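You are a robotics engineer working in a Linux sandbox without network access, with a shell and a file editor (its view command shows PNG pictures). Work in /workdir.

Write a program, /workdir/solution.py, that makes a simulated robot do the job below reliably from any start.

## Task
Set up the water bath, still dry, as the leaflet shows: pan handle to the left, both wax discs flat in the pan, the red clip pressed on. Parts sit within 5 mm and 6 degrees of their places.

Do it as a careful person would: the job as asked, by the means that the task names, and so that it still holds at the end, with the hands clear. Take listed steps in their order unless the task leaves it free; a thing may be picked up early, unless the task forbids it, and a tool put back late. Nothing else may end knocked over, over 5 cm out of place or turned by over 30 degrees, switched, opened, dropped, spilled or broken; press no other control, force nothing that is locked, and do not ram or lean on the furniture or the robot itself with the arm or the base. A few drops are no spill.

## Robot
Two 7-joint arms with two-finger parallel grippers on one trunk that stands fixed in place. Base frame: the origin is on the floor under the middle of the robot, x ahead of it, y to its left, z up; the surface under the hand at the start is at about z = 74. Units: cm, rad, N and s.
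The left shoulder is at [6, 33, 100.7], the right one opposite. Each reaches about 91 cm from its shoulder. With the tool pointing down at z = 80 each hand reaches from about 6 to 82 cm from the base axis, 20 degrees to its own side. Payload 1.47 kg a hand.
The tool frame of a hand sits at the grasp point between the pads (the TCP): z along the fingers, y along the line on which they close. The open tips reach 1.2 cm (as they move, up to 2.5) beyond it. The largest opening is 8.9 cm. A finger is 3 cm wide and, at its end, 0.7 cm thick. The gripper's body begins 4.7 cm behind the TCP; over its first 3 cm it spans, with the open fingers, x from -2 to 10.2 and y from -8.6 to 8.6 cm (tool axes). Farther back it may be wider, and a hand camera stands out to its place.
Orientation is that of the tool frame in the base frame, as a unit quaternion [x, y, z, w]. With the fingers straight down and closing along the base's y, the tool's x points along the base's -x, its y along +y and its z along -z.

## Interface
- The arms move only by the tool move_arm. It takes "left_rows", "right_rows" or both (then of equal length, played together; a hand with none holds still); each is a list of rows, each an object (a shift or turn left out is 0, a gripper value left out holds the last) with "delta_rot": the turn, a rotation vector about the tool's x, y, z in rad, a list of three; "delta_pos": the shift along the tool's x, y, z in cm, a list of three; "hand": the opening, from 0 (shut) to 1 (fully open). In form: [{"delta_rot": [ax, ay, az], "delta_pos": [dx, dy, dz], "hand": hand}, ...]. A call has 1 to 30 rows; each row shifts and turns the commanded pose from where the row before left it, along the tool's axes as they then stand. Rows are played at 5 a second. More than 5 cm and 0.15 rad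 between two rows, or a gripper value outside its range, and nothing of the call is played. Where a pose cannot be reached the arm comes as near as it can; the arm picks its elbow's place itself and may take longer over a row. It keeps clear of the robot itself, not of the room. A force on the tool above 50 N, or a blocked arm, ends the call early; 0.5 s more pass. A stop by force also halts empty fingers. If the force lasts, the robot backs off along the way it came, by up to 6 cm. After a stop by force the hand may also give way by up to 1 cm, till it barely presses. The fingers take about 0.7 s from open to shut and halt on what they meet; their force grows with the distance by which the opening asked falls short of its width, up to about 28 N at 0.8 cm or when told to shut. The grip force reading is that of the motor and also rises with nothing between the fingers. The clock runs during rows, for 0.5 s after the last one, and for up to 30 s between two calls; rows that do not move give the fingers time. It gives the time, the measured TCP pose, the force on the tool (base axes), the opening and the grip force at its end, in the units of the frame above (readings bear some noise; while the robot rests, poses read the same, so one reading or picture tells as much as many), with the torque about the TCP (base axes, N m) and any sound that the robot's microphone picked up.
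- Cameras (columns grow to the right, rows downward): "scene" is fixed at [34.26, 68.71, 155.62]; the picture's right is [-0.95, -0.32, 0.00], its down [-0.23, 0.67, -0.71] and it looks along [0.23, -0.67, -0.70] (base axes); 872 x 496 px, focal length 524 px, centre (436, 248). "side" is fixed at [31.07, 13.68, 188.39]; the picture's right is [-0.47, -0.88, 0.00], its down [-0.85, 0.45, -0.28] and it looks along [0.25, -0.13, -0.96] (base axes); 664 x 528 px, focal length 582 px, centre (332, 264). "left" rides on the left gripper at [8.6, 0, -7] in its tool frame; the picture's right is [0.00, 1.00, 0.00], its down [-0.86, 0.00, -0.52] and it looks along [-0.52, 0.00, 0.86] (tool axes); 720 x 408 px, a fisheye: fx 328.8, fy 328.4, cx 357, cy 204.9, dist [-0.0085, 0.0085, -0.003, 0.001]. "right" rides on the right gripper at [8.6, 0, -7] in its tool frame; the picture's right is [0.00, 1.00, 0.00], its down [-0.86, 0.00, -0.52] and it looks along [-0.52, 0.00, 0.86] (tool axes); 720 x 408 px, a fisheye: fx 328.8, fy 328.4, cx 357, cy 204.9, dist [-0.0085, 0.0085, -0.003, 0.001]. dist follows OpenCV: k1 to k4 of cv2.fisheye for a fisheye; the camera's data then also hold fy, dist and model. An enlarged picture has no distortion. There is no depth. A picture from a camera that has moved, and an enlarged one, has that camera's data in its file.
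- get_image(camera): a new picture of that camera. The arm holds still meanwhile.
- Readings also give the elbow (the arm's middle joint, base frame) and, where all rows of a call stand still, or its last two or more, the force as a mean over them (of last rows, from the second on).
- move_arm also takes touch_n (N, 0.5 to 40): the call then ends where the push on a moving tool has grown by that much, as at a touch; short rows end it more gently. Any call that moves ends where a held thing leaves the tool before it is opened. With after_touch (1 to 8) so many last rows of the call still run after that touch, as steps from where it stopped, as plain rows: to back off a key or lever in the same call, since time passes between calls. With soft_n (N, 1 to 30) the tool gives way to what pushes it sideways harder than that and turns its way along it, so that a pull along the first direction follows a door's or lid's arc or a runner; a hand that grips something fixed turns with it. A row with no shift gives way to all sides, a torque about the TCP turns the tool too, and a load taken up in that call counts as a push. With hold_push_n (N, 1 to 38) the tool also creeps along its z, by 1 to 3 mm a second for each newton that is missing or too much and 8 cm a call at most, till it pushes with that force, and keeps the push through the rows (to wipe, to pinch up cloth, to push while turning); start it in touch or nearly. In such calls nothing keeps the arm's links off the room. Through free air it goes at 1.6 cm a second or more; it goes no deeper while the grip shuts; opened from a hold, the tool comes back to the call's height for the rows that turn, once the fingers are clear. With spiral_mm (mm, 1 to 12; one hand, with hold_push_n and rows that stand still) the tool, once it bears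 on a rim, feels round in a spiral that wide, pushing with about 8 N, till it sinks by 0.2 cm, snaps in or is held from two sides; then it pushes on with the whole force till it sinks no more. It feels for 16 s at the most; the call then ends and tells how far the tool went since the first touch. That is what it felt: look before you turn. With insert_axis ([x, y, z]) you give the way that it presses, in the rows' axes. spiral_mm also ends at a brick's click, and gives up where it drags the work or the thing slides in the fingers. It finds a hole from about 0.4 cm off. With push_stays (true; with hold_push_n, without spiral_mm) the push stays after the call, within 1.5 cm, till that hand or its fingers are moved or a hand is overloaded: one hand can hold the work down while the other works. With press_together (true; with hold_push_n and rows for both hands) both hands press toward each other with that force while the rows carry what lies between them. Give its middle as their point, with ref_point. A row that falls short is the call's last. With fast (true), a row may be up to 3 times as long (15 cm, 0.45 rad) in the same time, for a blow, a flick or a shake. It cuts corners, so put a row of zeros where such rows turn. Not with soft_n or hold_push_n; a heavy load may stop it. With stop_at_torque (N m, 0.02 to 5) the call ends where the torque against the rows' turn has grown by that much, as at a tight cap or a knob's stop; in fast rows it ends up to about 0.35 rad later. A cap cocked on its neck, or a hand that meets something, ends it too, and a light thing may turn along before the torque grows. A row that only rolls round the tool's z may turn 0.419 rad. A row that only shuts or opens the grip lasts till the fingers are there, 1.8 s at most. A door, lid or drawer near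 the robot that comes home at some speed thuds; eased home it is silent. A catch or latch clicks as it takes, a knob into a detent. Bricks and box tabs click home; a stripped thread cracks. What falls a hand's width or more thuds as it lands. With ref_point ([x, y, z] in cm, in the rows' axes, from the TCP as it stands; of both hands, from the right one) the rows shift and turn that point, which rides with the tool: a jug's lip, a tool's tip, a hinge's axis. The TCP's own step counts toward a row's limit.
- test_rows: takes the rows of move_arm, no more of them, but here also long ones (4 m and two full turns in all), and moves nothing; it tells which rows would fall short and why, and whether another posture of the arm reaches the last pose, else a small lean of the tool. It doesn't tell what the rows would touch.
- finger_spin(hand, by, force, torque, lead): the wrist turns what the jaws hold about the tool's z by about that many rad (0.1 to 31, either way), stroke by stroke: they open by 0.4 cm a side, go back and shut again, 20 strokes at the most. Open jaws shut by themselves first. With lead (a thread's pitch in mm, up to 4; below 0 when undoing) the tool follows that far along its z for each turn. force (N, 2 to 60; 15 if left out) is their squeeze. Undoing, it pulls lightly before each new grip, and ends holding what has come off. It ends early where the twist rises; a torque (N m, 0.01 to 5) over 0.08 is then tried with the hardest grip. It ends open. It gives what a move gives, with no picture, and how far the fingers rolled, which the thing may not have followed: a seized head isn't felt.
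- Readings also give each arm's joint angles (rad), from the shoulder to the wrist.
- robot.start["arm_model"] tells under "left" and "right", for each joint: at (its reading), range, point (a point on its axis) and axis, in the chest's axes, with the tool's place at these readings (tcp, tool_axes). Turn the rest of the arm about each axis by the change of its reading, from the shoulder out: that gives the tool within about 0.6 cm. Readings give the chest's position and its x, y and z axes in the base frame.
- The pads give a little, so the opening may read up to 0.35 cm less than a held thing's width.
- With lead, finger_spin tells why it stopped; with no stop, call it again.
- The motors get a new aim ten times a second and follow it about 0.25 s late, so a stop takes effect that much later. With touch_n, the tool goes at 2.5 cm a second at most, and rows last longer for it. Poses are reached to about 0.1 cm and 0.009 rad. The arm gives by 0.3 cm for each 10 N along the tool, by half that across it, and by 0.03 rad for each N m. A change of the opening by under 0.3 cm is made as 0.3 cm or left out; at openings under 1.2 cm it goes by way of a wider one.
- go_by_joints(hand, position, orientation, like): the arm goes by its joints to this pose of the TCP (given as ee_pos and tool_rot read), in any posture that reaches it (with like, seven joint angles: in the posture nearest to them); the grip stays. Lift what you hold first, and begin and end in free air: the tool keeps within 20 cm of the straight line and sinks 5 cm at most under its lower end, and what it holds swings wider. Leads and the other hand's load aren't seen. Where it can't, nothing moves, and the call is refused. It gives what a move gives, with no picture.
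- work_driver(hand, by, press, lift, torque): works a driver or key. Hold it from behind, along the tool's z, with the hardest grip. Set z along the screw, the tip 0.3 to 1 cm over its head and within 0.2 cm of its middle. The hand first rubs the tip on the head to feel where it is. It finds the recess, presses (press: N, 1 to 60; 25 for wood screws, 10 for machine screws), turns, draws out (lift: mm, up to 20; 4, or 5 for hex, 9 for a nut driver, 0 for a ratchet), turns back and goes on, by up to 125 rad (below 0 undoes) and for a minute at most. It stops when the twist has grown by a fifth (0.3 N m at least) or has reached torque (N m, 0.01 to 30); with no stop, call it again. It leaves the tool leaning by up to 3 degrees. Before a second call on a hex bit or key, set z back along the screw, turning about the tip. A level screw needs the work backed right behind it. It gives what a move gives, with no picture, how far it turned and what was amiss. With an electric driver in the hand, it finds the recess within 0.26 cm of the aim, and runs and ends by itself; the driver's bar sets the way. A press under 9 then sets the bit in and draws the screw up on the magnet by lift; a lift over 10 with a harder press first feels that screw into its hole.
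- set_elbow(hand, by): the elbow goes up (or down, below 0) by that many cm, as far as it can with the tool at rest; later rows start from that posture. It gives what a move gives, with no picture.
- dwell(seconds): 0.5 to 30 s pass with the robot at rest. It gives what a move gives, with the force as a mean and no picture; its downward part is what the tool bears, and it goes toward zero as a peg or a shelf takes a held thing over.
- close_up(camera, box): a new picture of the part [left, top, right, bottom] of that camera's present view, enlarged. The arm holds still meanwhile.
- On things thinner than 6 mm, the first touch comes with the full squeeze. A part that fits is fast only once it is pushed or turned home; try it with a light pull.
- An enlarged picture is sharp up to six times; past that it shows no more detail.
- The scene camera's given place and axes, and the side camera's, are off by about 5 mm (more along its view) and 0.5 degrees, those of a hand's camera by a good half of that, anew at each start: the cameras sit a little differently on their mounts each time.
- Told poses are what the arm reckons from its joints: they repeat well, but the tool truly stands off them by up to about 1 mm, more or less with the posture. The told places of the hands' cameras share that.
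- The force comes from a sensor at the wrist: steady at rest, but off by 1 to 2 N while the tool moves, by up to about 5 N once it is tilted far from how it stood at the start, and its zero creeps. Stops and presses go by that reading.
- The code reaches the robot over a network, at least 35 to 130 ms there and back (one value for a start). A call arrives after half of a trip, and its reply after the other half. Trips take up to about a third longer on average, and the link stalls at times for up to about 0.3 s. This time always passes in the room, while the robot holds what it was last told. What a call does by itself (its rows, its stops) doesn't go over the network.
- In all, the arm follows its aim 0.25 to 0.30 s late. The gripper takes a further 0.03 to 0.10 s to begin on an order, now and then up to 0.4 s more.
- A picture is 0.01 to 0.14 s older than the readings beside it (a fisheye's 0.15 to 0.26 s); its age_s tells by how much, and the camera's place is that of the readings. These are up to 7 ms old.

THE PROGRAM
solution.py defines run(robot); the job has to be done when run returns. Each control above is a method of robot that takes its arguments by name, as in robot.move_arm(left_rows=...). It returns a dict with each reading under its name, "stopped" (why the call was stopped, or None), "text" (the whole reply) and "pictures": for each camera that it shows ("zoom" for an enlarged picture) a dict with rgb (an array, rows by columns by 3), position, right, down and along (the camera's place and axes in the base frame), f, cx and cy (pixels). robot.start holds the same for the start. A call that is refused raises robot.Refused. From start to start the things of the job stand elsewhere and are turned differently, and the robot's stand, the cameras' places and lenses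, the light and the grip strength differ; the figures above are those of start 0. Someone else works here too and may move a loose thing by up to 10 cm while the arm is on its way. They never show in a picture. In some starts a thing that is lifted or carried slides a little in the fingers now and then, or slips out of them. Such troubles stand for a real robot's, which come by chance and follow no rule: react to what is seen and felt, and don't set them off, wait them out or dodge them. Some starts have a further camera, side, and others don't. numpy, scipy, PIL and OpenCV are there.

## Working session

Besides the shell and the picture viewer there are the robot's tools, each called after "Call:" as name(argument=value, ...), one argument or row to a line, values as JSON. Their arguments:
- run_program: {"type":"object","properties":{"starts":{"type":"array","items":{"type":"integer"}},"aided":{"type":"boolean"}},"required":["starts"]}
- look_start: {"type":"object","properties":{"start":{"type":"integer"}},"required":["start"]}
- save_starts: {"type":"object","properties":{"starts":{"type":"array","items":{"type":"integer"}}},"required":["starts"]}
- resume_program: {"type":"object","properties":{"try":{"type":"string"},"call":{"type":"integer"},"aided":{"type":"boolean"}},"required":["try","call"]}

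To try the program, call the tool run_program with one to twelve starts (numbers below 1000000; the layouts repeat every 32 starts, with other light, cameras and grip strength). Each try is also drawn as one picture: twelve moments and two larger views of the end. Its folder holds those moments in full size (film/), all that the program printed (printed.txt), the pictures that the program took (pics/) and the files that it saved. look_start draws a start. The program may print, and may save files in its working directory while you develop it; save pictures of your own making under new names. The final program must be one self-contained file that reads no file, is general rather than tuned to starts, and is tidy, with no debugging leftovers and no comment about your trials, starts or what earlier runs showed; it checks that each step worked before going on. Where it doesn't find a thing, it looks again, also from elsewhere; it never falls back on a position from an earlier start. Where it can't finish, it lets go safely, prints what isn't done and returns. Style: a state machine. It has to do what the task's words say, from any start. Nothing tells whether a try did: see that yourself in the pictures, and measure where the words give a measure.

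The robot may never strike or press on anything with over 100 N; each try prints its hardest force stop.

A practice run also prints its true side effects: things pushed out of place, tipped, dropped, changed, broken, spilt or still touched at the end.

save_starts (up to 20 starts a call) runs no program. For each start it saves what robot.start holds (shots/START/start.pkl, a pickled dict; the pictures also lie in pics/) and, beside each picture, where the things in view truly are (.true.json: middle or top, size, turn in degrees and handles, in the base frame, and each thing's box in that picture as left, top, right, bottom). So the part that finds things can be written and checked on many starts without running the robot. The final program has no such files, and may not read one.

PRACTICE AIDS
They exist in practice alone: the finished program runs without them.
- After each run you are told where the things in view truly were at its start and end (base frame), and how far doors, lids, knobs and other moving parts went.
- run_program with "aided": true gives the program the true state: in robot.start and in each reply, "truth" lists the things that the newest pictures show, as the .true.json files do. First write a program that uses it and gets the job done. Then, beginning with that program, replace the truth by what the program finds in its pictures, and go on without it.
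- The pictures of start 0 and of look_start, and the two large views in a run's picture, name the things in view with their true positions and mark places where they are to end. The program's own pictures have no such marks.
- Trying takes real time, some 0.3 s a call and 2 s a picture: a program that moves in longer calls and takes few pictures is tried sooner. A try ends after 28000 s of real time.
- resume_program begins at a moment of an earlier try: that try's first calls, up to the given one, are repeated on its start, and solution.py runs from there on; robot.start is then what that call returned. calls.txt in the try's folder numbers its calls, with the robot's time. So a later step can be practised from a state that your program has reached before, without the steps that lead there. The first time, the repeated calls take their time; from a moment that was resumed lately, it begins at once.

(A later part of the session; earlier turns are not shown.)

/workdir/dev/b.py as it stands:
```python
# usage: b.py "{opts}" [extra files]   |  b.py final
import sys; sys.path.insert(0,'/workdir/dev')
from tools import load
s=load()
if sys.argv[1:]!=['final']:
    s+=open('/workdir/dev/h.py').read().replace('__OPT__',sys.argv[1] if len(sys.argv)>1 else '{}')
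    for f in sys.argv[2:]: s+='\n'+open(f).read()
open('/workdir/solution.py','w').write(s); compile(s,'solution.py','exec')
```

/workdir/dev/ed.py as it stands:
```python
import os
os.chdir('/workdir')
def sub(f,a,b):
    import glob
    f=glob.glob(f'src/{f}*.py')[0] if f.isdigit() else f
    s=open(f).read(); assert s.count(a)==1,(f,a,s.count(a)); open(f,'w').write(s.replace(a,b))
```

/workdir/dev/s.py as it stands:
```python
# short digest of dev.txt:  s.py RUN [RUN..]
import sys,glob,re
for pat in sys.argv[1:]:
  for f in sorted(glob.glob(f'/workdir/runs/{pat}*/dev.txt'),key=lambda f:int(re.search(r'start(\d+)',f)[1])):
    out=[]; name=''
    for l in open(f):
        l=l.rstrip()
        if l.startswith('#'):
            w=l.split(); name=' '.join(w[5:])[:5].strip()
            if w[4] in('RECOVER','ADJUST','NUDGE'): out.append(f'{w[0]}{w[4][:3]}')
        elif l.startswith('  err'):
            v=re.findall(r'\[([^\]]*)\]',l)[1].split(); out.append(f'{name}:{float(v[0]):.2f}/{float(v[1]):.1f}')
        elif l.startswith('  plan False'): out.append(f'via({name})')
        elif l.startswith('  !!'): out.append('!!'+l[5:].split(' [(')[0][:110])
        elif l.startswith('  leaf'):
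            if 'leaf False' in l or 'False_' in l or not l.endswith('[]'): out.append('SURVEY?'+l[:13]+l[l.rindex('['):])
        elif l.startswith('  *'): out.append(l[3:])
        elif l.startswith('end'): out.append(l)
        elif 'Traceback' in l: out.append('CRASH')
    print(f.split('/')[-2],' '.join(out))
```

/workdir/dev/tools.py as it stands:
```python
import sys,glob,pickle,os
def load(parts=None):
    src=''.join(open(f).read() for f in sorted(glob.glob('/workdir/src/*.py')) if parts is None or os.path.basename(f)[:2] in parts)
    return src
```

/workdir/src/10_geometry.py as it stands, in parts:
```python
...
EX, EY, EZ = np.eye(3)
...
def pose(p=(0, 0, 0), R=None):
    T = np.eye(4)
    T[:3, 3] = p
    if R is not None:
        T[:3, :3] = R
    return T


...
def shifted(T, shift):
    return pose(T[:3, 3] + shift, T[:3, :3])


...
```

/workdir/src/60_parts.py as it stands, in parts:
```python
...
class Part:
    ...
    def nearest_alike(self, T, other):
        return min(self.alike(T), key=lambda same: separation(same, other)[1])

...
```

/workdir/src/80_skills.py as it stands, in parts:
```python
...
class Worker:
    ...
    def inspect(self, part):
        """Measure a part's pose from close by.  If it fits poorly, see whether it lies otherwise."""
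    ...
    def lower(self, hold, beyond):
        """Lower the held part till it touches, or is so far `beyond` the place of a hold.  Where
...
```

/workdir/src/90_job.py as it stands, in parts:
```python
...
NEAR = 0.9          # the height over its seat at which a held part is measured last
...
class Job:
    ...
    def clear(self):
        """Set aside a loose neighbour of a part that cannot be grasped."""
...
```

```bash
cd /workdir; python3 - <<'E'
import sys; sys.path.insert(0,'dev')
from ed import sub
sub('90','''        self.foreseen = set()
        self.troubles = 0
''','''        self.foreseen = set()
        self.just_placed, self.drift = None, np.zeros(3)
        self.troubles = 0
''')
sub('90','''    def start(self):
''','''    def inspect(self, part):
        """Measure a part.  From one that has just been placed, learn by what `drift` parts end up
        off where the hand left them."""
        left_at = part.pose
        self.worker.inspect(part)
        if part is self.just_placed:
            self.just_placed, miss = None, (part.pose - left_at)[:3, 3] * [1, 1, 0]
            if np.linalg.norm(miss) < MOST_DRIFT:
                self.drift += 0.4 * (miss - self.drift)

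    def start(self):
''')
sub('90','''            self.worker.inspect(part.base)
        self.worker.inspect(part)
''','''            self.inspect(part.base)
        self.inspect(part)
''')
sub('90','''                self.worker.inspect(part)
                if part is scene.collar''','''                self.inspect(part)
                if part is scene.collar''')
sub('90','''            self.worker.inspect(other)
''','''            self.inspect(other)
''')
sub('90','''            self.worker.inspect(warmer)
''','''            self.inspect(warmer)
''')
sub('90','''        seat = part.nearest_alike(self.scene.seat(part), self.put.place)
''','''        seat = part.nearest_alike(self.scene.seat(part), self.put.place)
        if not part.follows:
            seat = shifted(seat, -self.drift)
''')
sub('90','''        if not (part.follows or part.falls[0]):
            worker.lower(self.put, -NEAR)
''','''        plainly = not (part.follows or part.falls[0])
        if plainly:
            worker.lower(self.put, -NEAR)
''')
sub('90','''        part.pose = shifted(part.pose, (seat[2, 3] - part.pose[2, 3]) * EZ)
''','''        part.pose = shifted(part.pose, (seat[2, 3] - part.pose[2, 3]) * EZ)
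        self.just_placed = part if plainly else None
''')
sub('90','''        self.foreseen.clear()
''','''        self.foreseen.clear()
        self.just_placed = None
''')
sub('90','''LEAST_NUDGE = 0.15  # the shortest slide that is worth making
''','''LEAST_NUDGE = 0.15  # the shortest slide that is worth making
MOST_DRIFT = 0.3    # a part that ends up further from where it was left has slid
''')
E
python3 dev/b.py "{}"; sed -n '/def plan_put/,/def press/p' src/90_job.py; cat dev/sim.py | head -60
```

```text
    def plan_put(self):
        """The hold that seats the part as it now sits in the fingers, at best turned as planned."""
        worker, part = self.worker, self.part
        seat = part.nearest_alike(self.scene.seat(part), self.put.place)
        if not part.follows:
            seat = shifted(seat, -self.drift)
        if part.placed:
            return replace(self.put, grasp=worker.grip, place=seat)
        planner = Planner(self.scene, [worker.arm], part, [worker.grip])
        for site in planner.seat_sites([seat]) + planner.seats:
            if site.hold(0):
                return site.hold(0)
        raise Trouble(f"the {part.name} sits badly in the fingers")

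    def hover(self):
        """Take the part over its seat.  Returns by what distance and angle it had to be moved."""
        worker = self.worker
        self.put = self.plan_put()
        above = shifted(self.put.tool, self.part.hover * EZ)
        distance, angle = separation(worker.arm.aim, above)
        if distance < 1.2 and angle < 8 * DEG:
            worker.arm.follow([above], step=0.5, turn_step=0.05)
        else:
            worker.travel(worker.arm, above)
        return distance, angle

    def carry(self):
        """Bring the part over its seat, till the camera sees it there."""
        worker, part = self.worker, self.part
        self.hover()
        for _ in range(4):
            worker.measure_grip()
            worker.glance(part.base)
            distance, angle = self.hover()
            if distance < 0.3 and angle < 2 * DEG:
                return State.ALIGN if part.follows else State.PLACE
        raise Trouble(f"the {part.name} does not stay put in the fingers")

    def align(self):
        """Line a close-fitting part up with its base, as the other hand's camera sees them."""
        for _ in range(4):
            self.worker.watch()
            distance, angle = self.hover()
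            if distance < 0.5 and angle < 3 * DEG:
                return State.PLACE
        raise Trouble(f"the {self.part.name} does not stay put in the fingers")

    def place(self):
        """Lower the part onto its seat, and let go."""
        worker, part = self.worker, self.part
        plainly = not (part.follows or part.falls[0])
        if plainly:
            worker.lower(self.put, -NEAR)
            worker.measure_grip()
            self.put = self.plan_put()
        seat = self.scene.seat(part)
        worker.lower(self.put, 0 if self.put.place[2, 3] > seat[2, 3] + 0.1 else 0.5)
        worker.release(self.put)
        part.pose = shifted(part.pose, (seat[2, 3] - part.pose[2, 3]) * EZ)
        self.just_placed = part if plainly else None
        if not part.placed:
            return State.CHECK
        for rider in self.scene.parts:
            if rider.rests_on(part):
                rider.pose = part.pose @ inverse(self.move.pick.place) @ rider.pose
        return State.REVIEW

    def press(self):
# planner-only simulation on synthetic layouts:  sim.py first last
import os; os.environ['OMP_NUM_THREADS']=os.environ['OPENBLAS_NUM_THREADS']='1'
import sys,time,glob,traceback; sys.path.insert(0,'/workdir/dev')
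from off import *
import lib
cv2.setNumThreads(1)
BASES=[sorted(glob.glob(d+'/s*_CHOOSE.pkl'))[0] for d in ['runs/030_start0','runs/030_start3','runs/036_start1','runs/036_start2','runs/036_start4','runs/036_start6','runs/036_start7','runs/036_start8']]
def setr(a,T,gap=None):
    q=a.chain.solve([T],[a.joints])[0][0]; q[2]*=0.5
    a.reading=dict(a.reading,**{a.side+'_ee_pos':T[:3,3],a.side+'_tool_rot':Rotation.from_matrix(T[:3,:3]).as_quat(),a.side+'_joint angles':q}); a.aim=T
    if gap is not None: a.reading[a.side+'_finger_gap']=gap
def move(a,targets,step=0,turn_step=0,gap=None,**o):
    for T in targets: setr(a,T,gap)
Arm.move=move; Arm.set_gap=lambda a,g:setr(a,a.aim,g); Arm.squeeze=lambda a,w:(setr(a,a.aim,w),True)[1]
Arm.rest=Arm.raise_elbow=lambda a:None
def gbj(a,T): setr(a,T); a.reading[a.side+'_joint angles']=a.chain.solve([T])[0][0]
Arm.go_by_joints=gbj; Arm.look=lambda a,p=None:NS(eye=(a.tool@CAMERA_MOUNT)[:3,3])
Part.fit=lambda s,starts,*a,**k:Fit(starts[0],1.0,100,[1.0]); Part.settled=lambda s,f,*a:f
Worker.glance=lambda s,p:0.0
def mg(s): s.held.pose=s.arm.tool@inverse(s.grip.tool)
Worker.measure_grip=mg; Worker.push_home=lambda s:True; Worker.survey=lambda s,thorough:None
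def ft(s,target,way,slow=.8):
    if s.held:
        T=target@inverse(s.grip.tool); target=shifted(target,(s.scene.board_level-apply(T,s.held.shape.outline)[:,2].min())*EZ)
    s.arm.move([target]); return slow>1 and not(s.held is None and slow<1)
Worker.feel_towards=ft
def low(s,hold,beyond): s.arm.move([shifted(hold.tool,max(-beyond,0)*EZ)])
Worker.lower=low
def layout(seed,tight=0.6):
    rng=np.random.default_rng(seed); job=load_job(BASES[seed%len(BASES)]); sc=job.scene; W=sc.warmer.pose
    small=[sc.thermometer,sc.clip,*sc.discs]
    for p in small: p.pose=None
    for p in [sc.pot,sc.trivet,sc.collar,sc.pan]+small:
        old=p.pose
        while True:
            R=turn(rng.uniform(0,7)*EZ)@p.looks.stances[0]
            if p in small: a=rng.uniform(0,2*np.pi); c=rng.uniform(13.5,21)*np.array([np.cos(a),np.sin(a),0])
            else: c=apply(inverse(W)@old,p.shape.centre)*[1,1,0]+rng.uniform(-3,3,3)*[1,1,0]
            T=W@pose(c-R@p.shape.centre*[1,1,0]-(p.shape.outline@R[2]).min()*EZ,R)
            if -17<c[1]<14.5 and clearance(p.shape,T,sc.things(p),4)>(tight if p in small else 1.5): p.pose=T; break
    return job
def one(seed):
    job=layout(seed); sc=job.scene; W=inverse(sc.warmer.pose); log=[]; t=time.time(); state=State.CHOOSE; first={p:apply(W@p.pose,p.shape.centre) for p in sc.parts}
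    job.robot=NS(Refused=ZeroDivisionError)
    while state not in(State.FINISH):
        try:
            new=getattr(job,state.name.lower())()
            if state is State.PLAN and new is State.PICK and (not job.to_seat or job.move.cost>3): log.append(f"{'' if job.to_seat else 'via '}{job.part.name[:5]}:{job.move.cost:.1f}")
            state=new
        except Trouble as e:
            log.append(f'!! {state.name} {job.part.name} {e} @{first[job.part][:2].round(1)}'); pickle.dump(dict(snap(job),state=state.name,start=job.worker.arms[0].robot.start),open(f'tmp/sim{seed}.pkl','wb')); break
        except Exception: log.append(traceback.format_exc()[-120:].replace('\n',' ')); break
    else: job.worker.park()
    return f'{seed} {time.time()-t:.0f}s '+' '.join(log)
if __name__=='__main__':
    from multiprocessing import Pool
    seeds=range(int(sys.argv[1]),int(sys.argv[2])) if len(sys.argv)==3 else [int(x) for x in sys.argv[1].split(',')]
    with Pool(os.cpu_count(),maxtasksperchild=1) as P:
        for l in P.imap_unordered(one,seeds): print(l,flush=True)
```

```bash
cd /workdir && ls; python3 dev/b.py "{}" && wc -l solution.py src/*.py && cat dev/b.py
```

```text
dev
pics
runs
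shots
solution.py
src
start0
tmp
  2713 solution.py
    29 src/00_head.py
   300 src/10_geometry.py
   121 src/20_shapes.py
   176 src/30_edges.py
   254 src/40_search.py
   241 src/50_arm.py
   305 src/60_parts.py
   374 src/70_planner.py
   419 src/80_skills.py
   370 src/90_job.py
  5302 total
# usage: b.py "{opts}" [extra files]   |  b.py final
import sys; sys.path.insert(0,'/workdir/dev')
from tools import load
s=load()
if sys.argv[1:]!=['final']:
    s+=open('/workdir/dev/h.py').read().replace('__OPT__',sys.argv[1] if len(sys.argv)>1 else '{}')
    for f in sys.argv[2:]: s+='\n'+open(f).read()
open('/workdir/solution.py','w').write(s); compile(s,'solution.py','exec')
```

```bash
cd /workdir && cat src/90_job.py
```

```text
# ---------------------------------------------------------------------------------------------
# The job
# ---------------------------------------------------------------------------------------------

# Distances and angles from a seat: what is aimed for, what will do where it is hard to better,
# and what the task allows.
WANTED, ENOUGH, ALLOWED = (0.27, 2.8 * DEG), (0.42, 4.5 * DEG), (0.5, 6 * DEG)

AWKWARD = 3.5       # the cost of a move from which a way by a free spot is sought
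NEAR = 0.9          # the height over its seat at which a held part is measured last
LEAST_NUDGE = 0.15  # the shortest slide that is worth making
MOST_DRIFT = 0.3    # a part that ends up further from where it was left has slid
MOST_PICKS, MOST_ADJUSTMENTS, MOST_TROUBLES = 14, 8, 24


class State(Enum):
    START = auto()
    SURVEY = auto()
    CHOOSE = auto()
    CHECK = auto()
    PLAN = auto()
    CLEAR = auto()
    SHOVE = auto()
    PICK = auto()
    SET_DOWN = auto()
    CARRY = auto()
    ALIGN = auto()
    PLACE = auto()
    PRESS = auto()
    ADJUST = auto()
    CENTRE = auto()
    NUDGE = auto()
    REVIEW = auto()
    RECOVER = auto()
    FINISH = auto()


class Job:
    """The state machine.  Each state is a method that returns the next state."""

    def __init__(self, robot):
        self.worker = Worker(robot)
        self.scene = self.worker.scene
        self.part = self.move = self.put = None
        self.measured = self.to_seat = self.snapped = self.reviewed = False
        self.foreseen = set()
        self.just_placed, self.drift = None, np.zeros(3)
        self.troubles = 0

    def run(self, state=State.START):
        """Go from state to state.  Whatever fails, a refused call included, counts as a trouble,
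        and a grasp that has led to one is avoided from then on."""
        while state is not State.FINISH:
            try:
                state = getattr(self, state.name.lower())()
            except Exception as trouble:
                print(f"{state.name.lower()}: {trouble}")
                if state in (State.PICK, State.CARRY, State.ALIGN, State.PLACE):
                    self.move.pick.grasp.cost += 0.7
                self.troubles += 1
                state = State.RECOVER if self.troubles < MOST_TROUBLES else State.FINISH
        self.finish()

    def planner(self, part, grasps=None):
        return Planner(self.scene, self.worker.arms, part, grasps)

    def inspect(self, part):
        """Measure a part.  From one that has just been placed, learn by what `drift` parts end up
        off where the hand left them."""
        left_at = part.pose
        self.worker.inspect(part)
        if part is self.just_placed:
            self.just_placed, miss = None, (part.pose - left_at)[:3, 3] * [1, 1, 0]
            if np.linalg.norm(miss) < MOST_DRIFT:
                self.drift += 0.4 * (miss - self.drift)

    def start(self):
        """Take both hands out of each other's way."""
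        for arm in self.worker.arms:
            arm.go_by_joints(arm.parking)
        return State.SURVEY

    def survey(self):
        """Find everything that is loose, and measure the warmer, on which all else is centred."""
        warmer = self.scene.warmer
        self.worker.survey(thorough=self.troubles > 0)
        if warmer.pose is None:
            raise Trouble("the warmer is not in sight")
        if not self.measured:
            self.inspect(warmer)
            self.measured, warmer.misses = True, []
        return State.REVIEW

    def choose(self):
        """Put right what sits a little off.  Else take the leaflet's next part, unless a later
        one has to be moved out of a spot that will be too tight by its turn."""
        scene = self.scene
        lower, upper = scene.discs
        for self.part in scene.in_sight():
            if self.part.follows or self.part is lower or self.part.adjustments >= MOST_ADJUSTMENTS:
                continue
            if self.part is scene.collar and any(np.linalg.norm(scene.way_to_seat(part, 1)) > ENOUGH[0]
                                                 for part in (scene.pot, scene.collar)):
                return State.CENTRE
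            built_on = any(part.placed for part in scene.after(self.part))
            limits = ENOUGH if built_on or self.part.adjustments > 2 else WANTED
            if not all(scene.within(part, *limits) for part in (scene.discs if self.part is upper else [self.part])):
                return State.NUDGE if self.part is upper else State.ADJUST
        waiting = [part for part in scene.parts if not part.placed]
        if not waiting:
            return State.FINISH if self.reviewed else State.REVIEW
        self.part = waiting[0]
        if self.part.pose is None:
            raise Lost(f"the {self.part.name} is not in sight")
        for later in waiting[1:]:
            if later.pose is not None and later not in self.foreseen and later.shape.radius < 5:
                self.foreseen.add(later)
                if self.planner(later).direct(AWKWARD) is None:
                    self.part = later
                    break
        return State.CHECK

    def check(self):
        """See from close by whether the part is in its seat."""
        scene, part = self.scene, self.part
        if part is scene.clip and scene.in_turn(part) and not part.picks:
            self.inspect(part.base)
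        self.inspect(part)
        part.placed = scene.in_turn(part) and scene.seated(part)
        if part.placed and part is scene.clip and not self.snapped:
            part.placed = False
            return State.PRESS
        return State.CHOOSE if part.placed else State.PLAN

    def plan(self):
        """Choose the arm and the grasp, and whether the part goes to its seat or to a free spot first."""
        scene, part = self.scene, self.part
        if part.picks >= MOST_PICKS:
            return State.FINISH
        planner = self.planner(part)
        direct, detour = planner.direct(), None
        if direct is None:
            detour = planner.detour()
        elif direct.cost > AWKWARD and not part.picks:
            detour = planner.by_spot(direct.cost - 0.5)
        self.move, self.to_seat = detour or direct, detour is None
        if detour is None and not scene.in_turn(part):
            return State.CHOOSE
        return State.PICK if self.move else State.CLEAR

    def clear(self):
        """Set aside a loose neighbour of a part that cannot be grasped."""
        for other in self.scene.neighbours(self.part):
            self.inspect(other)
            move = self.planner(other).detour()
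            if move and other.picks < MOST_PICKS / 2:
                self.part, self.move, self.to_seat = other, move, False
                return State.PICK
        return State.SHOVE

    def shove(self):
        """Push a part out of a spot that is too tight for any grasp, or else drag it by its top."""
        worker, part, planner = self.worker, self.part, self.planner(self.part)
        part.picks += 1
        if move := planner.shove(planner.tips_behind):
            part.pose = shifted(part.pose, worker.shove(move))
        elif move := planner.shove(planner.tips_on_top):
            worker.slide(move.pick, (move.put.place - part.pose)[:3, 3], 3.0)
            worker.leave(move.put)
            part.pose = move.put.place
        else:
            raise Trouble(f"the {part.name} cannot be grasped where it lies")
        return State.CHECK

    def pick(self):
        """Take the part up if it still lies as planned, and see that it is in the fingers."""
        worker, part, hold = self.worker, self.part, self.move.pick
        if not worker.approach(part, hold, hold.gap):
            return State.CHECK
        part.picks, part.adjustments, part.misses, self.reviewed = part.picks + 1, 0, [], False
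        worker.grasp(part, hold)
        worker.lift(hold.standoff)
        worker.measure_grip()
        self.put = self.move.put
        return State.CARRY if self.to_seat else State.SET_DOWN

    def set_down(self):
        """Put the part on a free spot, to take it up anew later."""
        self.worker.set_down(self.put.place)
        if separation(self.part.pose, self.put.place)[0] > 2.0:
            self.move.pick.grasp.cost += 1.0
        return State.CHOOSE

    def plan_put(self):
        """The hold that seats the part as it now sits in the fingers, at best turned as planned."""
        worker, part = self.worker, self.part
        seat = part.nearest_alike(self.scene.seat(part), self.put.place)
        if not part.follows:
            seat = shifted(seat, -self.drift)
        if part.placed:
            return replace(self.put, grasp=worker.grip, place=seat)
        planner = Planner(self.scene, [worker.arm], part, [worker.grip])
        for site in planner.seat_sites([seat]) + planner.seats:
            if site.hold(0):
                return site.hold(0)
        raise Trouble(f"the {part.name} sits badly in the fingers")

    def hover(self):
        """Take the part over its seat.  Returns by what distance and angle it had to be moved."""
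        worker = self.worker
        self.put = self.plan_put()
        above = shifted(self.put.tool, self.part.hover * EZ)
        distance, angle = separation(worker.arm.aim, above)
        if distance < 1.2 and angle < 8 * DEG:
            worker.arm.follow([above], step=0.5, turn_step=0.05)
        else:
            worker.travel(worker.arm, above)
        return distance, angle

    def carry(self):
        """Bring the part over its seat, till the camera sees it there."""
        worker, part = self.worker, self.part
        self.hover()
        for _ in range(4):
            worker.measure_grip()
            worker.glance(part.base)
            distance, angle = self.hover()
            if distance < 0.3 and angle < 2 * DEG:
                return State.ALIGN if part.follows else State.PLACE
        raise Trouble(f"the {part.name} does not stay put in the fingers")

    def align(self):
        """Line a close-fitting part up with its base, as the other hand's camera sees them."""
        for _ in range(4):
            self.worker.watch()
            distance, angle = self.hover()
            if distance < 0.5 and angle < 3 * DEG:
                return State.PLACE
        raise Trouble(f"the {self.part.name} does not stay put in the fingers")

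    def place(self):
        """Lower the part onto its seat, and let go."""
        worker, part = self.worker, self.part
        plainly = not (part.follows or part.falls[0])
        if plainly:
            worker.lower(self.put, -NEAR)
            worker.measure_grip()
            self.put = self.plan_put()
        seat = self.scene.seat(part)
        worker.lower(self.put, 0 if self.put.place[2, 3] > seat[2, 3] + 0.1 else 0.5)
        worker.release(self.put)
        part.pose = shifted(part.pose, (seat[2, 3] - part.pose[2, 3]) * EZ)
        self.just_placed = part if plainly else None
        if not part.placed:
            return State.CHECK
        for rider in self.scene.parts:
            if rider.rests_on(part):
                rider.pose = part.pose @ inverse(self.move.pick.place) @ rider.pose
        return State.REVIEW

    def press(self):
        """Press the clip home with the shut fingertips."""
        worker, clip = self.worker, self.part
        clip.pose = pose(clip.pose[:3, 3], clip.base.pose[:3, :3])
        hold = self.planner(clip, CLIP_TOUCHES).hold_in_place()
        if hold is None:
            raise Trouble("the clip cannot be reached to press it")
        self.snapped, self.reviewed = worker.touch(hold) and worker.push_home(), False
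        worker.leave(hold)
        if not self.snapped:
            hold.grasp.cost += 1.0
            raise Trouble("the clip did not snap on")
        worker.travel(hold.arm, hold.arm.aim, FULL_GAP)
        clip.placed = True
        return State.REVIEW

    def adjust(self):
        """Lift a seated part a little, with all that it carries, to place it better."""
        worker, part = self.worker, self.part
        hold = self.planner(part).hold_in_place()
        part.adjustments += 1 if hold else MOST_ADJUSTMENTS
        if hold is None:
            return State.CHOOSE
        self.move, self.put, self.reviewed = Move(hold, hold), hold, False
        hold.grasp.cost += 0.3
        if not worker.approach(part, hold, hold.gap):
            return State.REVIEW
        worker.grasp(part, hold)
        worker.lift(NEAR * part.pose[:3, 2])
        self.put = self.plan_put()
        return State.PLACE

    def centre(self):
        """Push the collar to the middle of the warmer, or aslant towards it where the handle is in
        the way.  The pot comes along, a little behind it."""
        worker, scene, collar, planner = self.worker, self.scene, self.part, self.planner(self.part)
        way = scene.way_to_seat(collar, 1) + COLLAR_PLAY * unit(scene.way_to_seat(scene.pot, 1))
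        collar.adjustments += 1
        for slant in either_way(25 * DEG, 45 * DEG):
            shift = np.cos(slant) * turn(slant * EZ) @ way
            move = planner.push(planner.tips_behind, shift, [(shape, shifted(T, shift)) for shape, T in planner.now])
            if move:
                collar.pose = shifted(collar.pose, worker.shove(move))
                scene.follow_collar()
                return State.REVIEW
        collar.adjustments = MOST_ADJUSTMENTS
        return State.CHOOSE

    def nudge(self):
        """Slide the wax discs with the shut fingertips: under a light push the upper one slides
        on the lower one, and under a firm push both go together.  Where the fingers cannot get
        at them, the pan is moved instead."""
        worker, (lower, upper) = self.worker, self.scene.discs
        hold = self.planner(upper, DISC_TOUCHES).hold_in_place()
        low, high = self.scene.way_to_seat(lower), self.scene.way_to_seat(upper)
        alone = np.linalg.norm(high - low) > WANTED[0] and upper.adjustments % 2 == 0
        shift, push, discs = (high - low, 1.0, [upper]) if alone else ((high + low) / 2, 5.0, [lower, upper])
        upper.adjustments += 1 if hold else MOST_ADJUSTMENTS
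        if hold is None and not self.scene.within(upper.base, LEAST_NUDGE, WANTED[1]):
            self.part = upper.base
            return State.ADJUST
        if hold is None or np.linalg.norm(shift) < LEAST_NUDGE:
            return State.CHOOSE
        self.reviewed = False
        if worker.slide(hold, 1.15 * shift, push):
            for disc in discs:
                disc.pose = shifted(disc.pose, shift)
        worker.leave(hold)
        return State.CHECK

    def review(self):
        """Look over what has been built."""
        scene, in_sight = self.scene, self.scene.in_sight()
        for part in scene.parts:
            if part.placed and part.follows:
                part.pose = scene.seat(part)
            if part in in_sight:
                part.placed = False
                self.inspect(part)
                if part is scene.collar:
                    scene.follow_collar()
                part.placed = scene.seated(part)
        self.reviewed = True
        return State.CHOOSE

    def recover(self):
        """Get the hand empty and clear, to look at everything anew."""
        self.worker.free_hand()
        self.foreseen.clear()
        self.just_placed = None
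        return State.SURVEY

    def finish(self):
        """Leave both hands empty and clear, and tell what is not done."""
        worker, scene = self.worker, self.scene
        with suppress(Exception):
            worker.free_hand()
        with suppress(Exception):
            if worker.held:
                worker.let_go()
            worker.park()
        faults = [f"the {part.name} is not {'within its tolerance' if part.placed else 'in place'}"
                  for part in scene.parts if not (part.placed and scene.within(part, *ALLOWED))]
        print("Not done: " + "; ".join(faults) if faults else "The water bath is set up.")


def run(robot):
    Job(robot).run()
```

Call:
run_program(
  starts=[178,179,180,192,193,194,195,196,197,198,202,209],
)

```text
start 178: the program ran to its end; ended at 1017 s after 537 calls; force stops 0; side effects: none; picture: runs/059_start178/film.png
truly, at the start (base frame, cm): enamel pot middle [74.8, 29.1, 78.3], turned -157.0 degrees; trivet middle [47.2, 31.6, 76.0], turned -171.0 degrees; steam collar middle [69.0, -37.4, 76.7], turned 109.0 degrees; melting pan middle [52.5, -32.1, 80.4], turned -90.0 degrees; wax disc middle [53.2, 11.1, 76.1], turned -45.0 degrees; wax disc middle [72.9, 7.6, 76.1], turned 57.0 degrees; dial thermometer middle [74.6, -2.2, 77.2], turned 27.0 degrees; thermometer clip middle [54.6, -18.5, 76.4], turned 68.0 degrees; wax warmer middle [62.4, -7.0, 78.2], turned -90.0 degrees; yellow work board middle [62.0, -7.0, 76.9], turned -90.0 degrees
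truly, at the end (base frame, cm): enamel pot middle [63.1, -6.9, 84.1], turned 90.0 degrees; trivet middle [64.2, -6.3, 82.3], turned 31.0 degrees; steam collar middle [63.0, -7.0, 87.8], turned 90.0 degrees; melting pan middle [63.0, -2.0, 88.2], turned -90.0 degrees; wax disc middle [63.0, -6.8, 84.3], turned -91.0 degrees; wax disc middle [63.0, -6.9, 85.9], turned 82.0 degrees; dial thermometer middle [63.1, -9.8, 91.7], turned 13.0 degrees; thermometer clip middle [63.0, -10.6, 92.8], turned -92.0 degrees
pick: the fingers missed the upper wax disc
The water bath is set up.

start 179: the program ran to its end; ended at 1007 s after 542 calls; force stops 0; side effects: none; picture: runs/059_start179/film.png
truly, at the start (base frame, cm): enamel pot middle [72.1, 27.2, 78.3], turned 176.0 degrees; trivet middle [55.9, 34.1, 76.1], turned -174.0 degrees; steam collar middle [75.0, -27.2, 76.7], turned 85.0 degrees; melting pan middle [59.0, -23.3, 80.4], turned -83.0 degrees; wax disc middle [54.3, 10.7, 76.1], turned -157.0 degrees; wax disc middle [68.0, 12.5, 76.1], turned -90.0 degrees; dial thermometer middle [75.4, 10.8, 77.2], turned 71.0 degrees; thermometer clip middle [74.4, -13.7, 76.4], turned 156.0 degrees; wax warmer middle [67.4, -2.0, 78.2], turned -90.0 degrees; yellow work board middle [67.0, -2.0, 76.9], turned -90.0 degrees
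truly, at the end (base frame, cm): enamel pot middle [68.1, -2.1, 84.1], turned 90.0 degrees; trivet middle [68.0, -3.4, 82.3], turned -90.0 degrees; steam collar middle [68.1, -1.9, 87.8], turned 90.0 degrees; melting pan middle [68.1, 2.9, 88.2], turned -91.0 degrees; wax disc middle [68.2, -1.9, 84.3], turned 98.0 degrees; wax disc middle [68.2, -1.9, 85.9], turned -76.0 degrees; dial thermometer middle [68.1, -4.8, 91.7], turned 27.0 degrees; thermometer clip middle [68.0, -5.7, 92.8], turned -90.0 degrees
The water bath is set up.

start 180: the program ran to its end; ended at 1067 s after 581 calls; force stops 0; side effects: none; picture: runs/059_start180/film.png
truly, at the start (base frame, cm): enamel pot middle [69.4, 48.3, 78.3], turned -139.0 degrees; trivet middle [48.6, 41.6, 76.1], turned -29.0 degrees; steam collar middle [69.0, -15.5, 76.7], turned -90.0 degrees; melting pan middle [49.5, -15.6, 80.4], turned 52.0 degrees; wax disc middle [53.5, 27.5, 76.1], turned -90.0 degrees; wax disc middle [72.9, 25.6, 76.1], turned 1.0 degrees; dial thermometer middle [74.5, 8.7, 77.2], turned 52.0 degrees; thermometer clip middle [61.3, -1.0, 76.4], turned 100.0 degrees; wax warmer middle [62.4, 13.0, 78.2], turned -90.0 degrees; yellow work board middle [62.0, 13.0, 76.9], turned -90.0 degrees
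truly, at the end (base frame, cm): enamel pot middle [63.1, 13.0, 84.1], turned 90.0 degrees; trivet middle [63.1, 11.6, 82.3], turned -90.0 degrees; steam collar middle [63.1, 13.0, 87.8], turned -89.0 degrees; melting pan middle [63.0, 17.8, 88.2], turned -90.0 degrees; wax disc middle [63.0, 13.0, 84.3], turned -180.0 degrees; wax disc middle [63.0, 13.0, 85.9], turned 48.0 degrees; dial thermometer middle [63.1, 10.1, 91.7], turned 12.0 degrees; thermometer clip middle [63.0, 9.2, 92.8], turned -90.0 degrees
pick: the collar is not seen in the fingers
pick: the collar is not seen in the fingers
The water bath is set up.

start 192: the program ran to its end; ended at 975 s after 527 calls; force stops 0; side effects: none; picture: runs/059_start192/film.png
truly, at the start (base frame, cm): enamel pot middle [67.9, 28.0, 78.3], turned 167.0 degrees; trivet middle [50.5, 28.6, 76.1], turned 93.0 degrees; steam collar middle [71.1, -41.2, 76.7], turned -77.0 degrees; melting pan middle [53.5, -40.2, 80.4], turned -83.0 degrees; wax disc middle [49.2, 10.5, 76.1], turned -114.0 degrees; wax disc middle [62.2, 10.4, 76.1], turned 8.0 degrees; dial thermometer middle [54.1, -20.8, 77.2], turned 48.0 degrees; thermometer clip middle [62.6, -22.7, 76.4], turned -18.0 degrees; wax warmer middle [62.4, -7.0, 78.2], turned -90.0 degrees; yellow work board middle [62.0, -7.0, 76.9], turned -90.0 degrees
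truly, at the end (base frame, cm): enamel pot middle [63.2, -6.9, 84.1], turned 90.0 degrees; trivet middle [61.9, -6.2, 82.3], turned 150.0 degrees; steam collar middle [63.2, -6.9, 87.8], turned -90.0 degrees; melting pan middle [63.1, -2.1, 88.2], turned -90.0 degrees; wax disc middle [63.0, -7.0, 84.3], turned -158.0 degrees; wax disc middle [63.0, -7.0, 85.9], turned 88.0 degrees; dial thermometer middle [63.1, -9.7, 91.7], turned -176.0 degrees; thermometer clip middle [63.1, -10.6, 92.8], turned -90.0 degrees
pick: the upper wax disc is not where it was
pick: the pot is not seen in the fingers
The water bath is set up.

start 193: the program ran to its end; ended at 966 s after 497 calls; force stops 0; side effects: none; picture: runs/059_start193/film.png
truly, at the start (base frame, cm): enamel pot middle [73.2, 42.2, 78.3], turned 148.0 degrees; trivet middle [51.7, 42.1, 76.1], turned 29.0 degrees; steam collar middle [73.2, -27.1, 76.7], turned -65.0 degrees; melting pan middle [52.5, -17.2, 80.4], turned -90.0 degrees; wax disc middle [55.7, 24.9, 76.1], turned -4.0 degrees; wax disc middle [63.0, 22.5, 76.1], turned -90.0 degrees; dial thermometer middle [74.0, 17.9, 77.2], turned -12.0 degrees; thermometer clip middle [74.7, -9.8, 76.4], turned 177.0 degrees; wax warmer middle [62.4, 8.0, 78.2], turned -90.0 degrees; yellow work board middle [62.0, 8.0, 76.9], turned -90.0 degrees
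truly, at the end (base frame, cm): enamel pot middle [63.2, 8.0, 84.1], turned 90.0 degrees; trivet middle [64.3, 8.6, 82.3], turned 30.0 degrees; steam collar middle [63.1, 7.9, 87.8], turned -91.0 degrees; melting pan middle [63.0, 12.8, 88.2], turned -90.0 degrees; wax disc middle [63.0, 7.9, 85.9], turned -102.0 degrees; wax disc middle [63.1, 8.0, 84.3], turned -90.0 degrees; dial thermometer middle [63.1, 5.2, 91.7], turned -28.0 degrees; thermometer clip middle [63.0, 4.2, 92.8], turned -91.0 degrees
The water bath is set up.

start 194: the program ran to its end; ended at 1097 s after 565 calls; force stops 0; side effects: none; picture: runs/059_start194/film.png
truly, at the start (base frame, cm): enamel pot middle [73.2, 41.7, 78.3], turned 170.0 degrees; trivet middle [54.0, 41.3, 76.1], turned -140.0 degrees; steam collar middle [77.2, -25.5, 76.7], turned -150.0 degrees; melting pan middle [55.0, -22.5, 80.4], turned 7.0 degrees; wax disc middle [51.3, 9.8, 76.1], turned -71.0 degrees; wax disc middle [59.9, 22.9, 76.1], turned 3.0 degrees; dial thermometer middle [74.5, 27.0, 77.2], turned 53.0 degrees; thermometer clip middle [65.2, -5.2, 76.4], turned 17.0 degrees; wax warmer middle [67.4, 8.0, 78.2], turned -90.0 degrees; yellow work board middle [67.0, 8.0, 76.9], turned -90.0 degrees
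truly, at the end (base frame, cm): enamel pot middle [68.0, 7.8, 84.1], turned 90.0 degrees; trivet middle [66.8, 8.5, 82.3], turned 150.0 degrees; steam collar middle [68.0, 8.1, 87.8], turned -90.0 degrees; melting pan middle [68.0, 12.9, 88.2], turned -91.0 degrees; wax disc middle [67.9, 7.8, 84.3], turned 174.0 degrees; wax disc middle [68.0, 8.0, 85.9], turned 49.0 degrees; dial thermometer middle [67.9, 5.2, 91.7], turned 12.0 degrees; thermometer clip middle [67.9, 4.3, 92.8], turned -91.0 degrees
pick: the left arm stopped in row 6 (left hand): the held thing left the tool; the commanded pose is now the measured one
pick: the collar is not where it was
The water bath is set up.

start 195: the program ran to its end; ended at 948 s after 496 calls; force stops 0; side effects: none; picture: runs/059_start195/film.png
truly, at the start (base frame, cm): enamel pot middle [75.9, 37.0, 78.3], turned -147.0 degrees; trivet middle [50.0, 41.1, 76.1], turned 138.0 degrees; steam collar middle [69.2, -33.6, 76.7], turned -180.0 degrees; melting pan middle [49.4, -25.5, 80.4], turned 17.0 degrees; wax disc middle [52.3, 16.8, 76.1], turned -63.0 degrees; wax disc middle [72.1, 16.9, 76.1], turned -61.0 degrees; dial thermometer middle [48.8, 0.2, 77.2], turned 91.0 degrees; thermometer clip middle [54.8, -7.9, 76.4], turned 7.0 degrees; wax warmer middle [62.4, 3.0, 78.2], turned -90.0 degrees; yellow work board middle [62.0, 3.0, 76.9], turned -90.0 degrees
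truly, at the end (base frame, cm): enamel pot middle [63.1, 2.9, 84.1], turned -89.0 degrees; trivet middle [62.0, 3.7, 82.3], turned 151.0 degrees; steam collar middle [63.0, 2.9, 87.8], turned -90.0 degrees; melting pan middle [63.1, 7.8, 88.2], turned -90.0 degrees; wax disc middle [63.2, 2.9, 84.3], turned -65.0 degrees; wax disc middle [63.1, 3.0, 85.9], turned -113.0 degrees; dial thermometer middle [63.1, 0.1, 91.7], turned -26.0 degrees; thermometer clip middle [63.0, -0.8, 92.8], turned -90.0 degrees
The water bath is set up.

start 196: the program ran to its end; ended at 958 s after 529 calls; force stops 0; side effects: none; picture: runs/059_start196/film.png
truly, at the start (base frame, cm): enamel pot middle [69.5, 31.5, 78.3], turned 0.0 degrees; trivet middle [53.1, 41.1, 76.1], turned -146.0 degrees; steam collar middle [70.8, -30.4, 76.7], turned -38.0 degrees; melting pan middle [52.5, -22.2, 80.4], turned -90.0 degrees; wax disc middle [45.6, 20.1, 76.0], turned -88.0 degrees; wax disc middle [65.5, 16.7, 76.1], turned 35.0 degrees; dial thermometer middle [76.9, -1.3, 77.2], turned 168.0 degrees; thermometer clip middle [60.4, -11.2, 76.4], turned -66.0 degrees; wax warmer middle [62.4, 3.0, 78.2], turned -90.0 degrees; yellow work board middle [62.0, 3.0, 76.9], turned -90.0 degrees
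truly, at the end (base frame, cm): enamel pot middle [62.9, 3.0, 84.1], turned 90.0 degrees; trivet middle [61.7, 3.7, 82.3], turned 149.0 degrees; steam collar middle [63.1, 3.1, 87.8], turned 90.0 degrees; melting pan middle [63.0, 8.0, 88.2], turned -90.0 degrees; wax disc middle [63.2, 3.1, 85.9], turned 157.0 degrees; wax disc middle [62.9, 3.1, 84.3], turned -12.0 degrees; dial thermometer middle [63.0, 0.2, 91.7], turned -170.0 degrees; thermometer clip middle [63.0, -0.6, 92.8], turned -91.0 degrees
pick: the lower wax disc is not where it was
The water bath is set up.

start 197: the program ran to its end; ended at 907 s after 501 calls; force stops 0; side effects: none; picture: runs/059_start197/film.png
truly, at the start (base frame, cm): enamel pot middle [74.2, 39.9, 78.3], turned 16.0 degrees; trivet middle [46.6, 29.1, 76.1], turned -133.0 degrees; steam collar middle [69.0, -30.9, 76.7], turned -111.0 degrees; melting pan middle [52.5, -22.1, 80.4], turned -90.0 degrees; wax disc middle [51.3, 15.3, 76.1], turned -179.0 degrees; wax disc middle [72.2, 16.8, 76.1], turned -158.0 degrees; dial thermometer middle [63.5, 16.6, 77.2], turned 155.0 degrees; thermometer clip middle [54.8, -9.2, 76.4], turned -159.0 degrees; wax warmer middle [62.4, 3.0, 78.2], turned -90.0 degrees; yellow work board middle [62.0, 3.0, 76.9], turned -90.0 degrees
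truly, at the end (base frame, cm): enamel pot middle [63.2, 3.0, 84.1], turned -90.0 degrees; trivet middle [64.3, 3.6, 82.3], turned 30.0 degrees; steam collar middle [63.1, 3.0, 87.8], turned -90.0 degrees; melting pan middle [63.2, 7.8, 88.2], turned -90.0 degrees; wax disc middle [63.1, 2.7, 84.3], turned -77.0 degrees; wax disc middle [63.2, 2.7, 85.9], turned 141.0 degrees; dial thermometer middle [63.2, 0.1, 91.7], turned -30.0 degrees; thermometer clip middle [63.1, -0.7, 92.8], turned -91.0 degrees
pick: the pot is not seen in the fingers
The water bath is set up.

start 198: the program ran to its end; ended at 964 s after 498 calls; force stops 0; side effects: none; picture: runs/059_start198/film.png
truly, at the start (base frame, cm): enamel pot middle [79.1, 47.3, 78.3], turned 92.0 degrees; trivet middle [58.0, 51.2, 76.1], turned 125.0 degrees; steam collar middle [73.3, -19.9, 76.7], turned 69.0 degrees; melting pan middle [55.4, -20.7, 80.4], turned 77.0 degrees; wax disc middle [54.0, 19.2, 76.1], turned 93.0 degrees; wax disc middle [74.5, 25.4, 76.1], turned -129.0 degrees; dial thermometer middle [70.6, 1.0, 77.2], turned -117.0 degrees; thermometer clip middle [62.8, 0.1, 76.4], turned 152.0 degrees; wax warmer middle [67.4, 13.0, 78.2], turned -90.0 degrees; yellow work board middle [67.0, 13.0, 76.9], turned -90.0 degrees
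truly, at the end (base frame, cm): enamel pot middle [68.1, 13.0, 84.1], turned 90.0 degrees; trivet middle [66.9, 13.7, 82.3], turned 150.0 degrees; steam collar middle [68.0, 13.0, 87.8], turned 90.0 degrees; melting pan middle [68.0, 18.0, 88.2], turned -90.0 degrees; wax disc middle [68.1, 13.0, 84.3], turned -129.0 degrees; wax disc middle [68.0, 13.1, 85.9], turned 145.0 degrees; dial thermometer middle [68.1, 10.3, 91.7], turned 3.0 degrees; thermometer clip middle [68.1, 9.4, 92.8], turned -90.0 degrees
The water bath is set up.

start 202: the program ran to its end; ended at 961 s after 536 calls; force stops 0; side effects: none; picture: runs/059_start202/film.png
truly, at the start (base frame, cm): enamel pot middle [67.5, 37.5, 78.3], turned -14.0 degrees; trivet middle [49.3, 37.4, 76.1], turned 42.0 degrees; steam collar middle [72.1, -32.7, 76.7], turned 131.0 degrees; melting pan middle [54.6, -41.6, 77.6], turned 94.0 degrees; wax disc middle [51.6, 18.2, 76.1], turned 100.0 degrees; wax disc middle [67.2, 18.2, 76.1], turned 160.0 degrees; dial thermometer middle [51.4, -9.7, 77.2], turned 23.0 degrees; thermometer clip middle [61.3, -8.9, 76.4], turned -88.0 degrees; wax warmer middle [62.4, 3.0, 78.2], turned -90.0 degrees; yellow work board middle [62.0, 3.0, 76.9], turned -90.0 degrees
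truly, at the end (base frame, cm): enamel pot middle [63.1, 2.8, 84.1], turned -90.0 degrees; trivet middle [62.0, 3.5, 82.3], turned 150.0 degrees; steam collar middle [63.1, 2.9, 87.8], turned -90.0 degrees; melting pan middle [63.0, 7.8, 88.2], turned -91.0 degrees; wax disc middle [62.8, 2.8, 84.3], turned -123.0 degrees; wax disc middle [62.8, 3.0, 85.9], turned -170.0 degrees; dial thermometer middle [63.0, 0.0, 91.7], turned 164.0 degrees; thermometer clip middle [63.0, -0.8, 92.8], turned -92.0 degrees
pick: the left arm stopped in row 6 (left hand): the held thing left the tool; the commanded pose is now the measured one
The water bath is set up.

start 209: the program ran to its end; ended at 1104 s after 588 calls; force stops 0; side effects: none; picture: runs/059_start209/film.png
truly, at the start (base frame, cm): enamel pot middle [70.6, 41.9, 78.3], turned 176.0 degrees; trivet middle [52.3, 42.4, 76.1], turned -69.0 degrees; steam collar middle [71.7, -23.1, 76.7], turned -178.0 degrees; melting pan middle [51.4, -36.3, 77.7], turned 55.0 degrees; wax disc middle [47.7, 19.7, 76.1], turned 22.0 degrees; wax disc middle [65.8, 23.0, 76.1], turned 172.0 degrees; dial thermometer middle [54.2, -6.8, 77.2], turned 123.0 degrees; thermometer clip middle [67.3, -3.6, 76.4], turned -93.0 degrees; wax warmer middle [62.4, 8.0, 78.2], turned -90.0 degrees; yellow work board middle [62.0, 8.0, 76.9], turned -90.0 degrees
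truly, at the end (base frame, cm): enamel pot middle [63.1, 8.2, 84.1], turned -90.0 degrees; trivet middle [63.1, 6.8, 82.3], turned -90.0 degrees; steam collar middle [63.0, 8.2, 87.8], turned -90.0 degrees; melting pan middle [63.2, 13.0, 88.2], turned -90.0 degrees; wax disc middle [63.3, 8.1, 85.9], turned 13.0 degrees; wax disc middle [63.3, 8.0, 84.3], turned 57.0 degrees; dial thermometer middle [63.3, 5.3, 91.7], turned -168.0 degrees; thermometer clip middle [63.2, 4.5, 92.8], turned -92.0 degrees
carry: the left arm stopped in row 5 (left hand): the held thing left the tool; the commanded pose is now the measured one
The water bath is set up.
```

```bash
cd /workdir && python3 dev/s.py 059 | cut -c1-200 | head -120; cat dev/resid.py | head -40
```

```text
059_start178 via(therm) pot:0.05/0.1 trive:0.03/0.2 colla:0.08/0.3 pan:0.09/0.0 lower:0.38/0.0 !!Lost('the fingers missed the upper wax disc') #259REC upper:0.10/0.0 #332NUD upper:0.43/0.0 #349NUD upp
059_start179 via(upper) via(clip) via(therm) pot:0.23/0.2 trive:0.04/0.4 colla:0.06/0.3 pan:0.03/0.1 lower:0.07/0.0 upper:0.95/0.0 #323NUD upper:0.21/0.0 #337NUD upper:0.41/0.0 #352NUD upper:0.65/0.0 
059_start180 via(therm) pot:0.05/0.3 trive:0.15/0.2 !!Trouble('the collar is not seen in the fingers') #159REC !!Trouble('the collar is not seen in the fingers') #220REC colla:0.09/0.5 pan:0.05/0.4 lo
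059_start192 via(upper) !!Lost('the upper wax disc is not where it was') #47REC via(clip) !!Trouble('the pot is not seen in the fingers') #108REC pot:0.23/0.0 trive:0.02/0.3 colla:0.07/0.5 pan:0.11/0.
059_start193 via(lower) via(clip) via(therm) pot:0.14/0.4 trive:0.05/0.0 colla:0.13/0.5 pan:0.07/0.3 lower:0.08/0.0 upper:0.89/0.0 #321NUD upper:0.06/0.0 clip:0.22/3.1 therm:0.16/1.3  FINAL pot:0.09/0
059_start194 via(therm) !!Trouble('the left arm stopped in row 6 (left hand): the held thing left the tool; the commanded pose is now th #54REC via(therm) pot:0.04/0.2 trive:0.11/0.2 !!Lost('the colla
059_start195 via(therm) pot:0.06/0.6 trive:0.13/0.2 colla:0.05/0.2 pan:0.11/0.0 lower:0.95/0.0 upper:0.69/0.0 #295NUD upper:1.03/0.0 #308NUD upper:0.09/0.0 clip:0.17/1.3 therm:0.14/0.0  FINAL pot:0.10
059_start196 via(lower) !!Lost('the lower wax disc is not where it was') #48REC via(lower) via(therm) pot:0.10/0.4 trive:0.07/0.4 colla:0.18/0.3 pan:0.14/0.5 lower:0.10/0.0 upper:0.23/0.0 clip:0.17/3.
059_start197 !!Trouble('the pot is not seen in the fingers') #56REC pot:0.12/0.1 trive:0.08/0.0 colla:0.06/0.1 pan:0.11/0.1 lower:0.26/0.0 upper:0.60/0.0 #307NUD upper:0.22/0.0 clip:0.05/2.8 therm:0.0
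059_start198 via(upper) via(therm) pot:0.05/0.2 trive:0.10/0.2 colla:0.05/0.1 pan:0.12/0.5 lower:0.47/0.0 upper:1.04/0.0 #305NUD upper:0.61/0.0 #318NUD upper:0.06/0.0 clip:0.05/0.1 therm:0.03/0.0  FIN
059_start202 via(upper) pot:0.17/0.2 trive:0.13/0.2 colla:0.10/0.1 pan:0.11/0.1 !!Trouble('the left arm stopped in row 6 (left hand): the held thing left the tool; the commanded pose is now th #240REC
059_start209 via(upper) via(therm) pot:0.06/0.1 trive:0.04/0.0 colla:0.19/0.2 pan:0.24/1.6 #243ADJ !!Trouble('the left arm stopped in row 5 (left hand): the held thing left the tool; the commanded pos
import glob,re,numpy as np
np.set_printoptions(precision=2,suppress=True,linewidth=170)
runs={}
for d in sorted(glob.glob('runs/05[4-9]_start*')):
    L=open(d+'/dev.txt').read().split('\n'); wait=None; out=[]; arm=None
    for l in L:
        m=re.match(r'#(\d+) .* PLACE (pot|trivet|collar|pan)',l)
        if m: wait=m[2]
        if l.startswith('  plan'): arm=l.split()[3]
        if '!!' in l: wait=None
        m=re.match(r'  #\d+ inspect (\w+) .* d \[([^\]]*)\]',l)
        if m and m[1]==wait:
            out.append((wait,arm,np.array(m[2].split(),float)[:2])); wait=None
    runs[d]=out
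for p in 'pot trivet collar pan'.split():
    M=np.array([v for o in runs.values() for n,a,v in o if n==p]); print(p,len(M),M.mean(0),M.std(0))
for gain in (0,0.3,0.4,0.5,0.7):
  for b0 in (0,0.07):
    E={}
    for o in runs.values():
        b=np.array([b0,0.])
        for n,a,v in o:
            E.setdefault(n,[]).append(v-b); b=b+gain*(np.clip(v,-.25,.25)-b)
    print(gain,b0,{n:round(float(np.sqrt(np.mean(np.square(e).sum(1)))),3) for n,e in E.items()})
```

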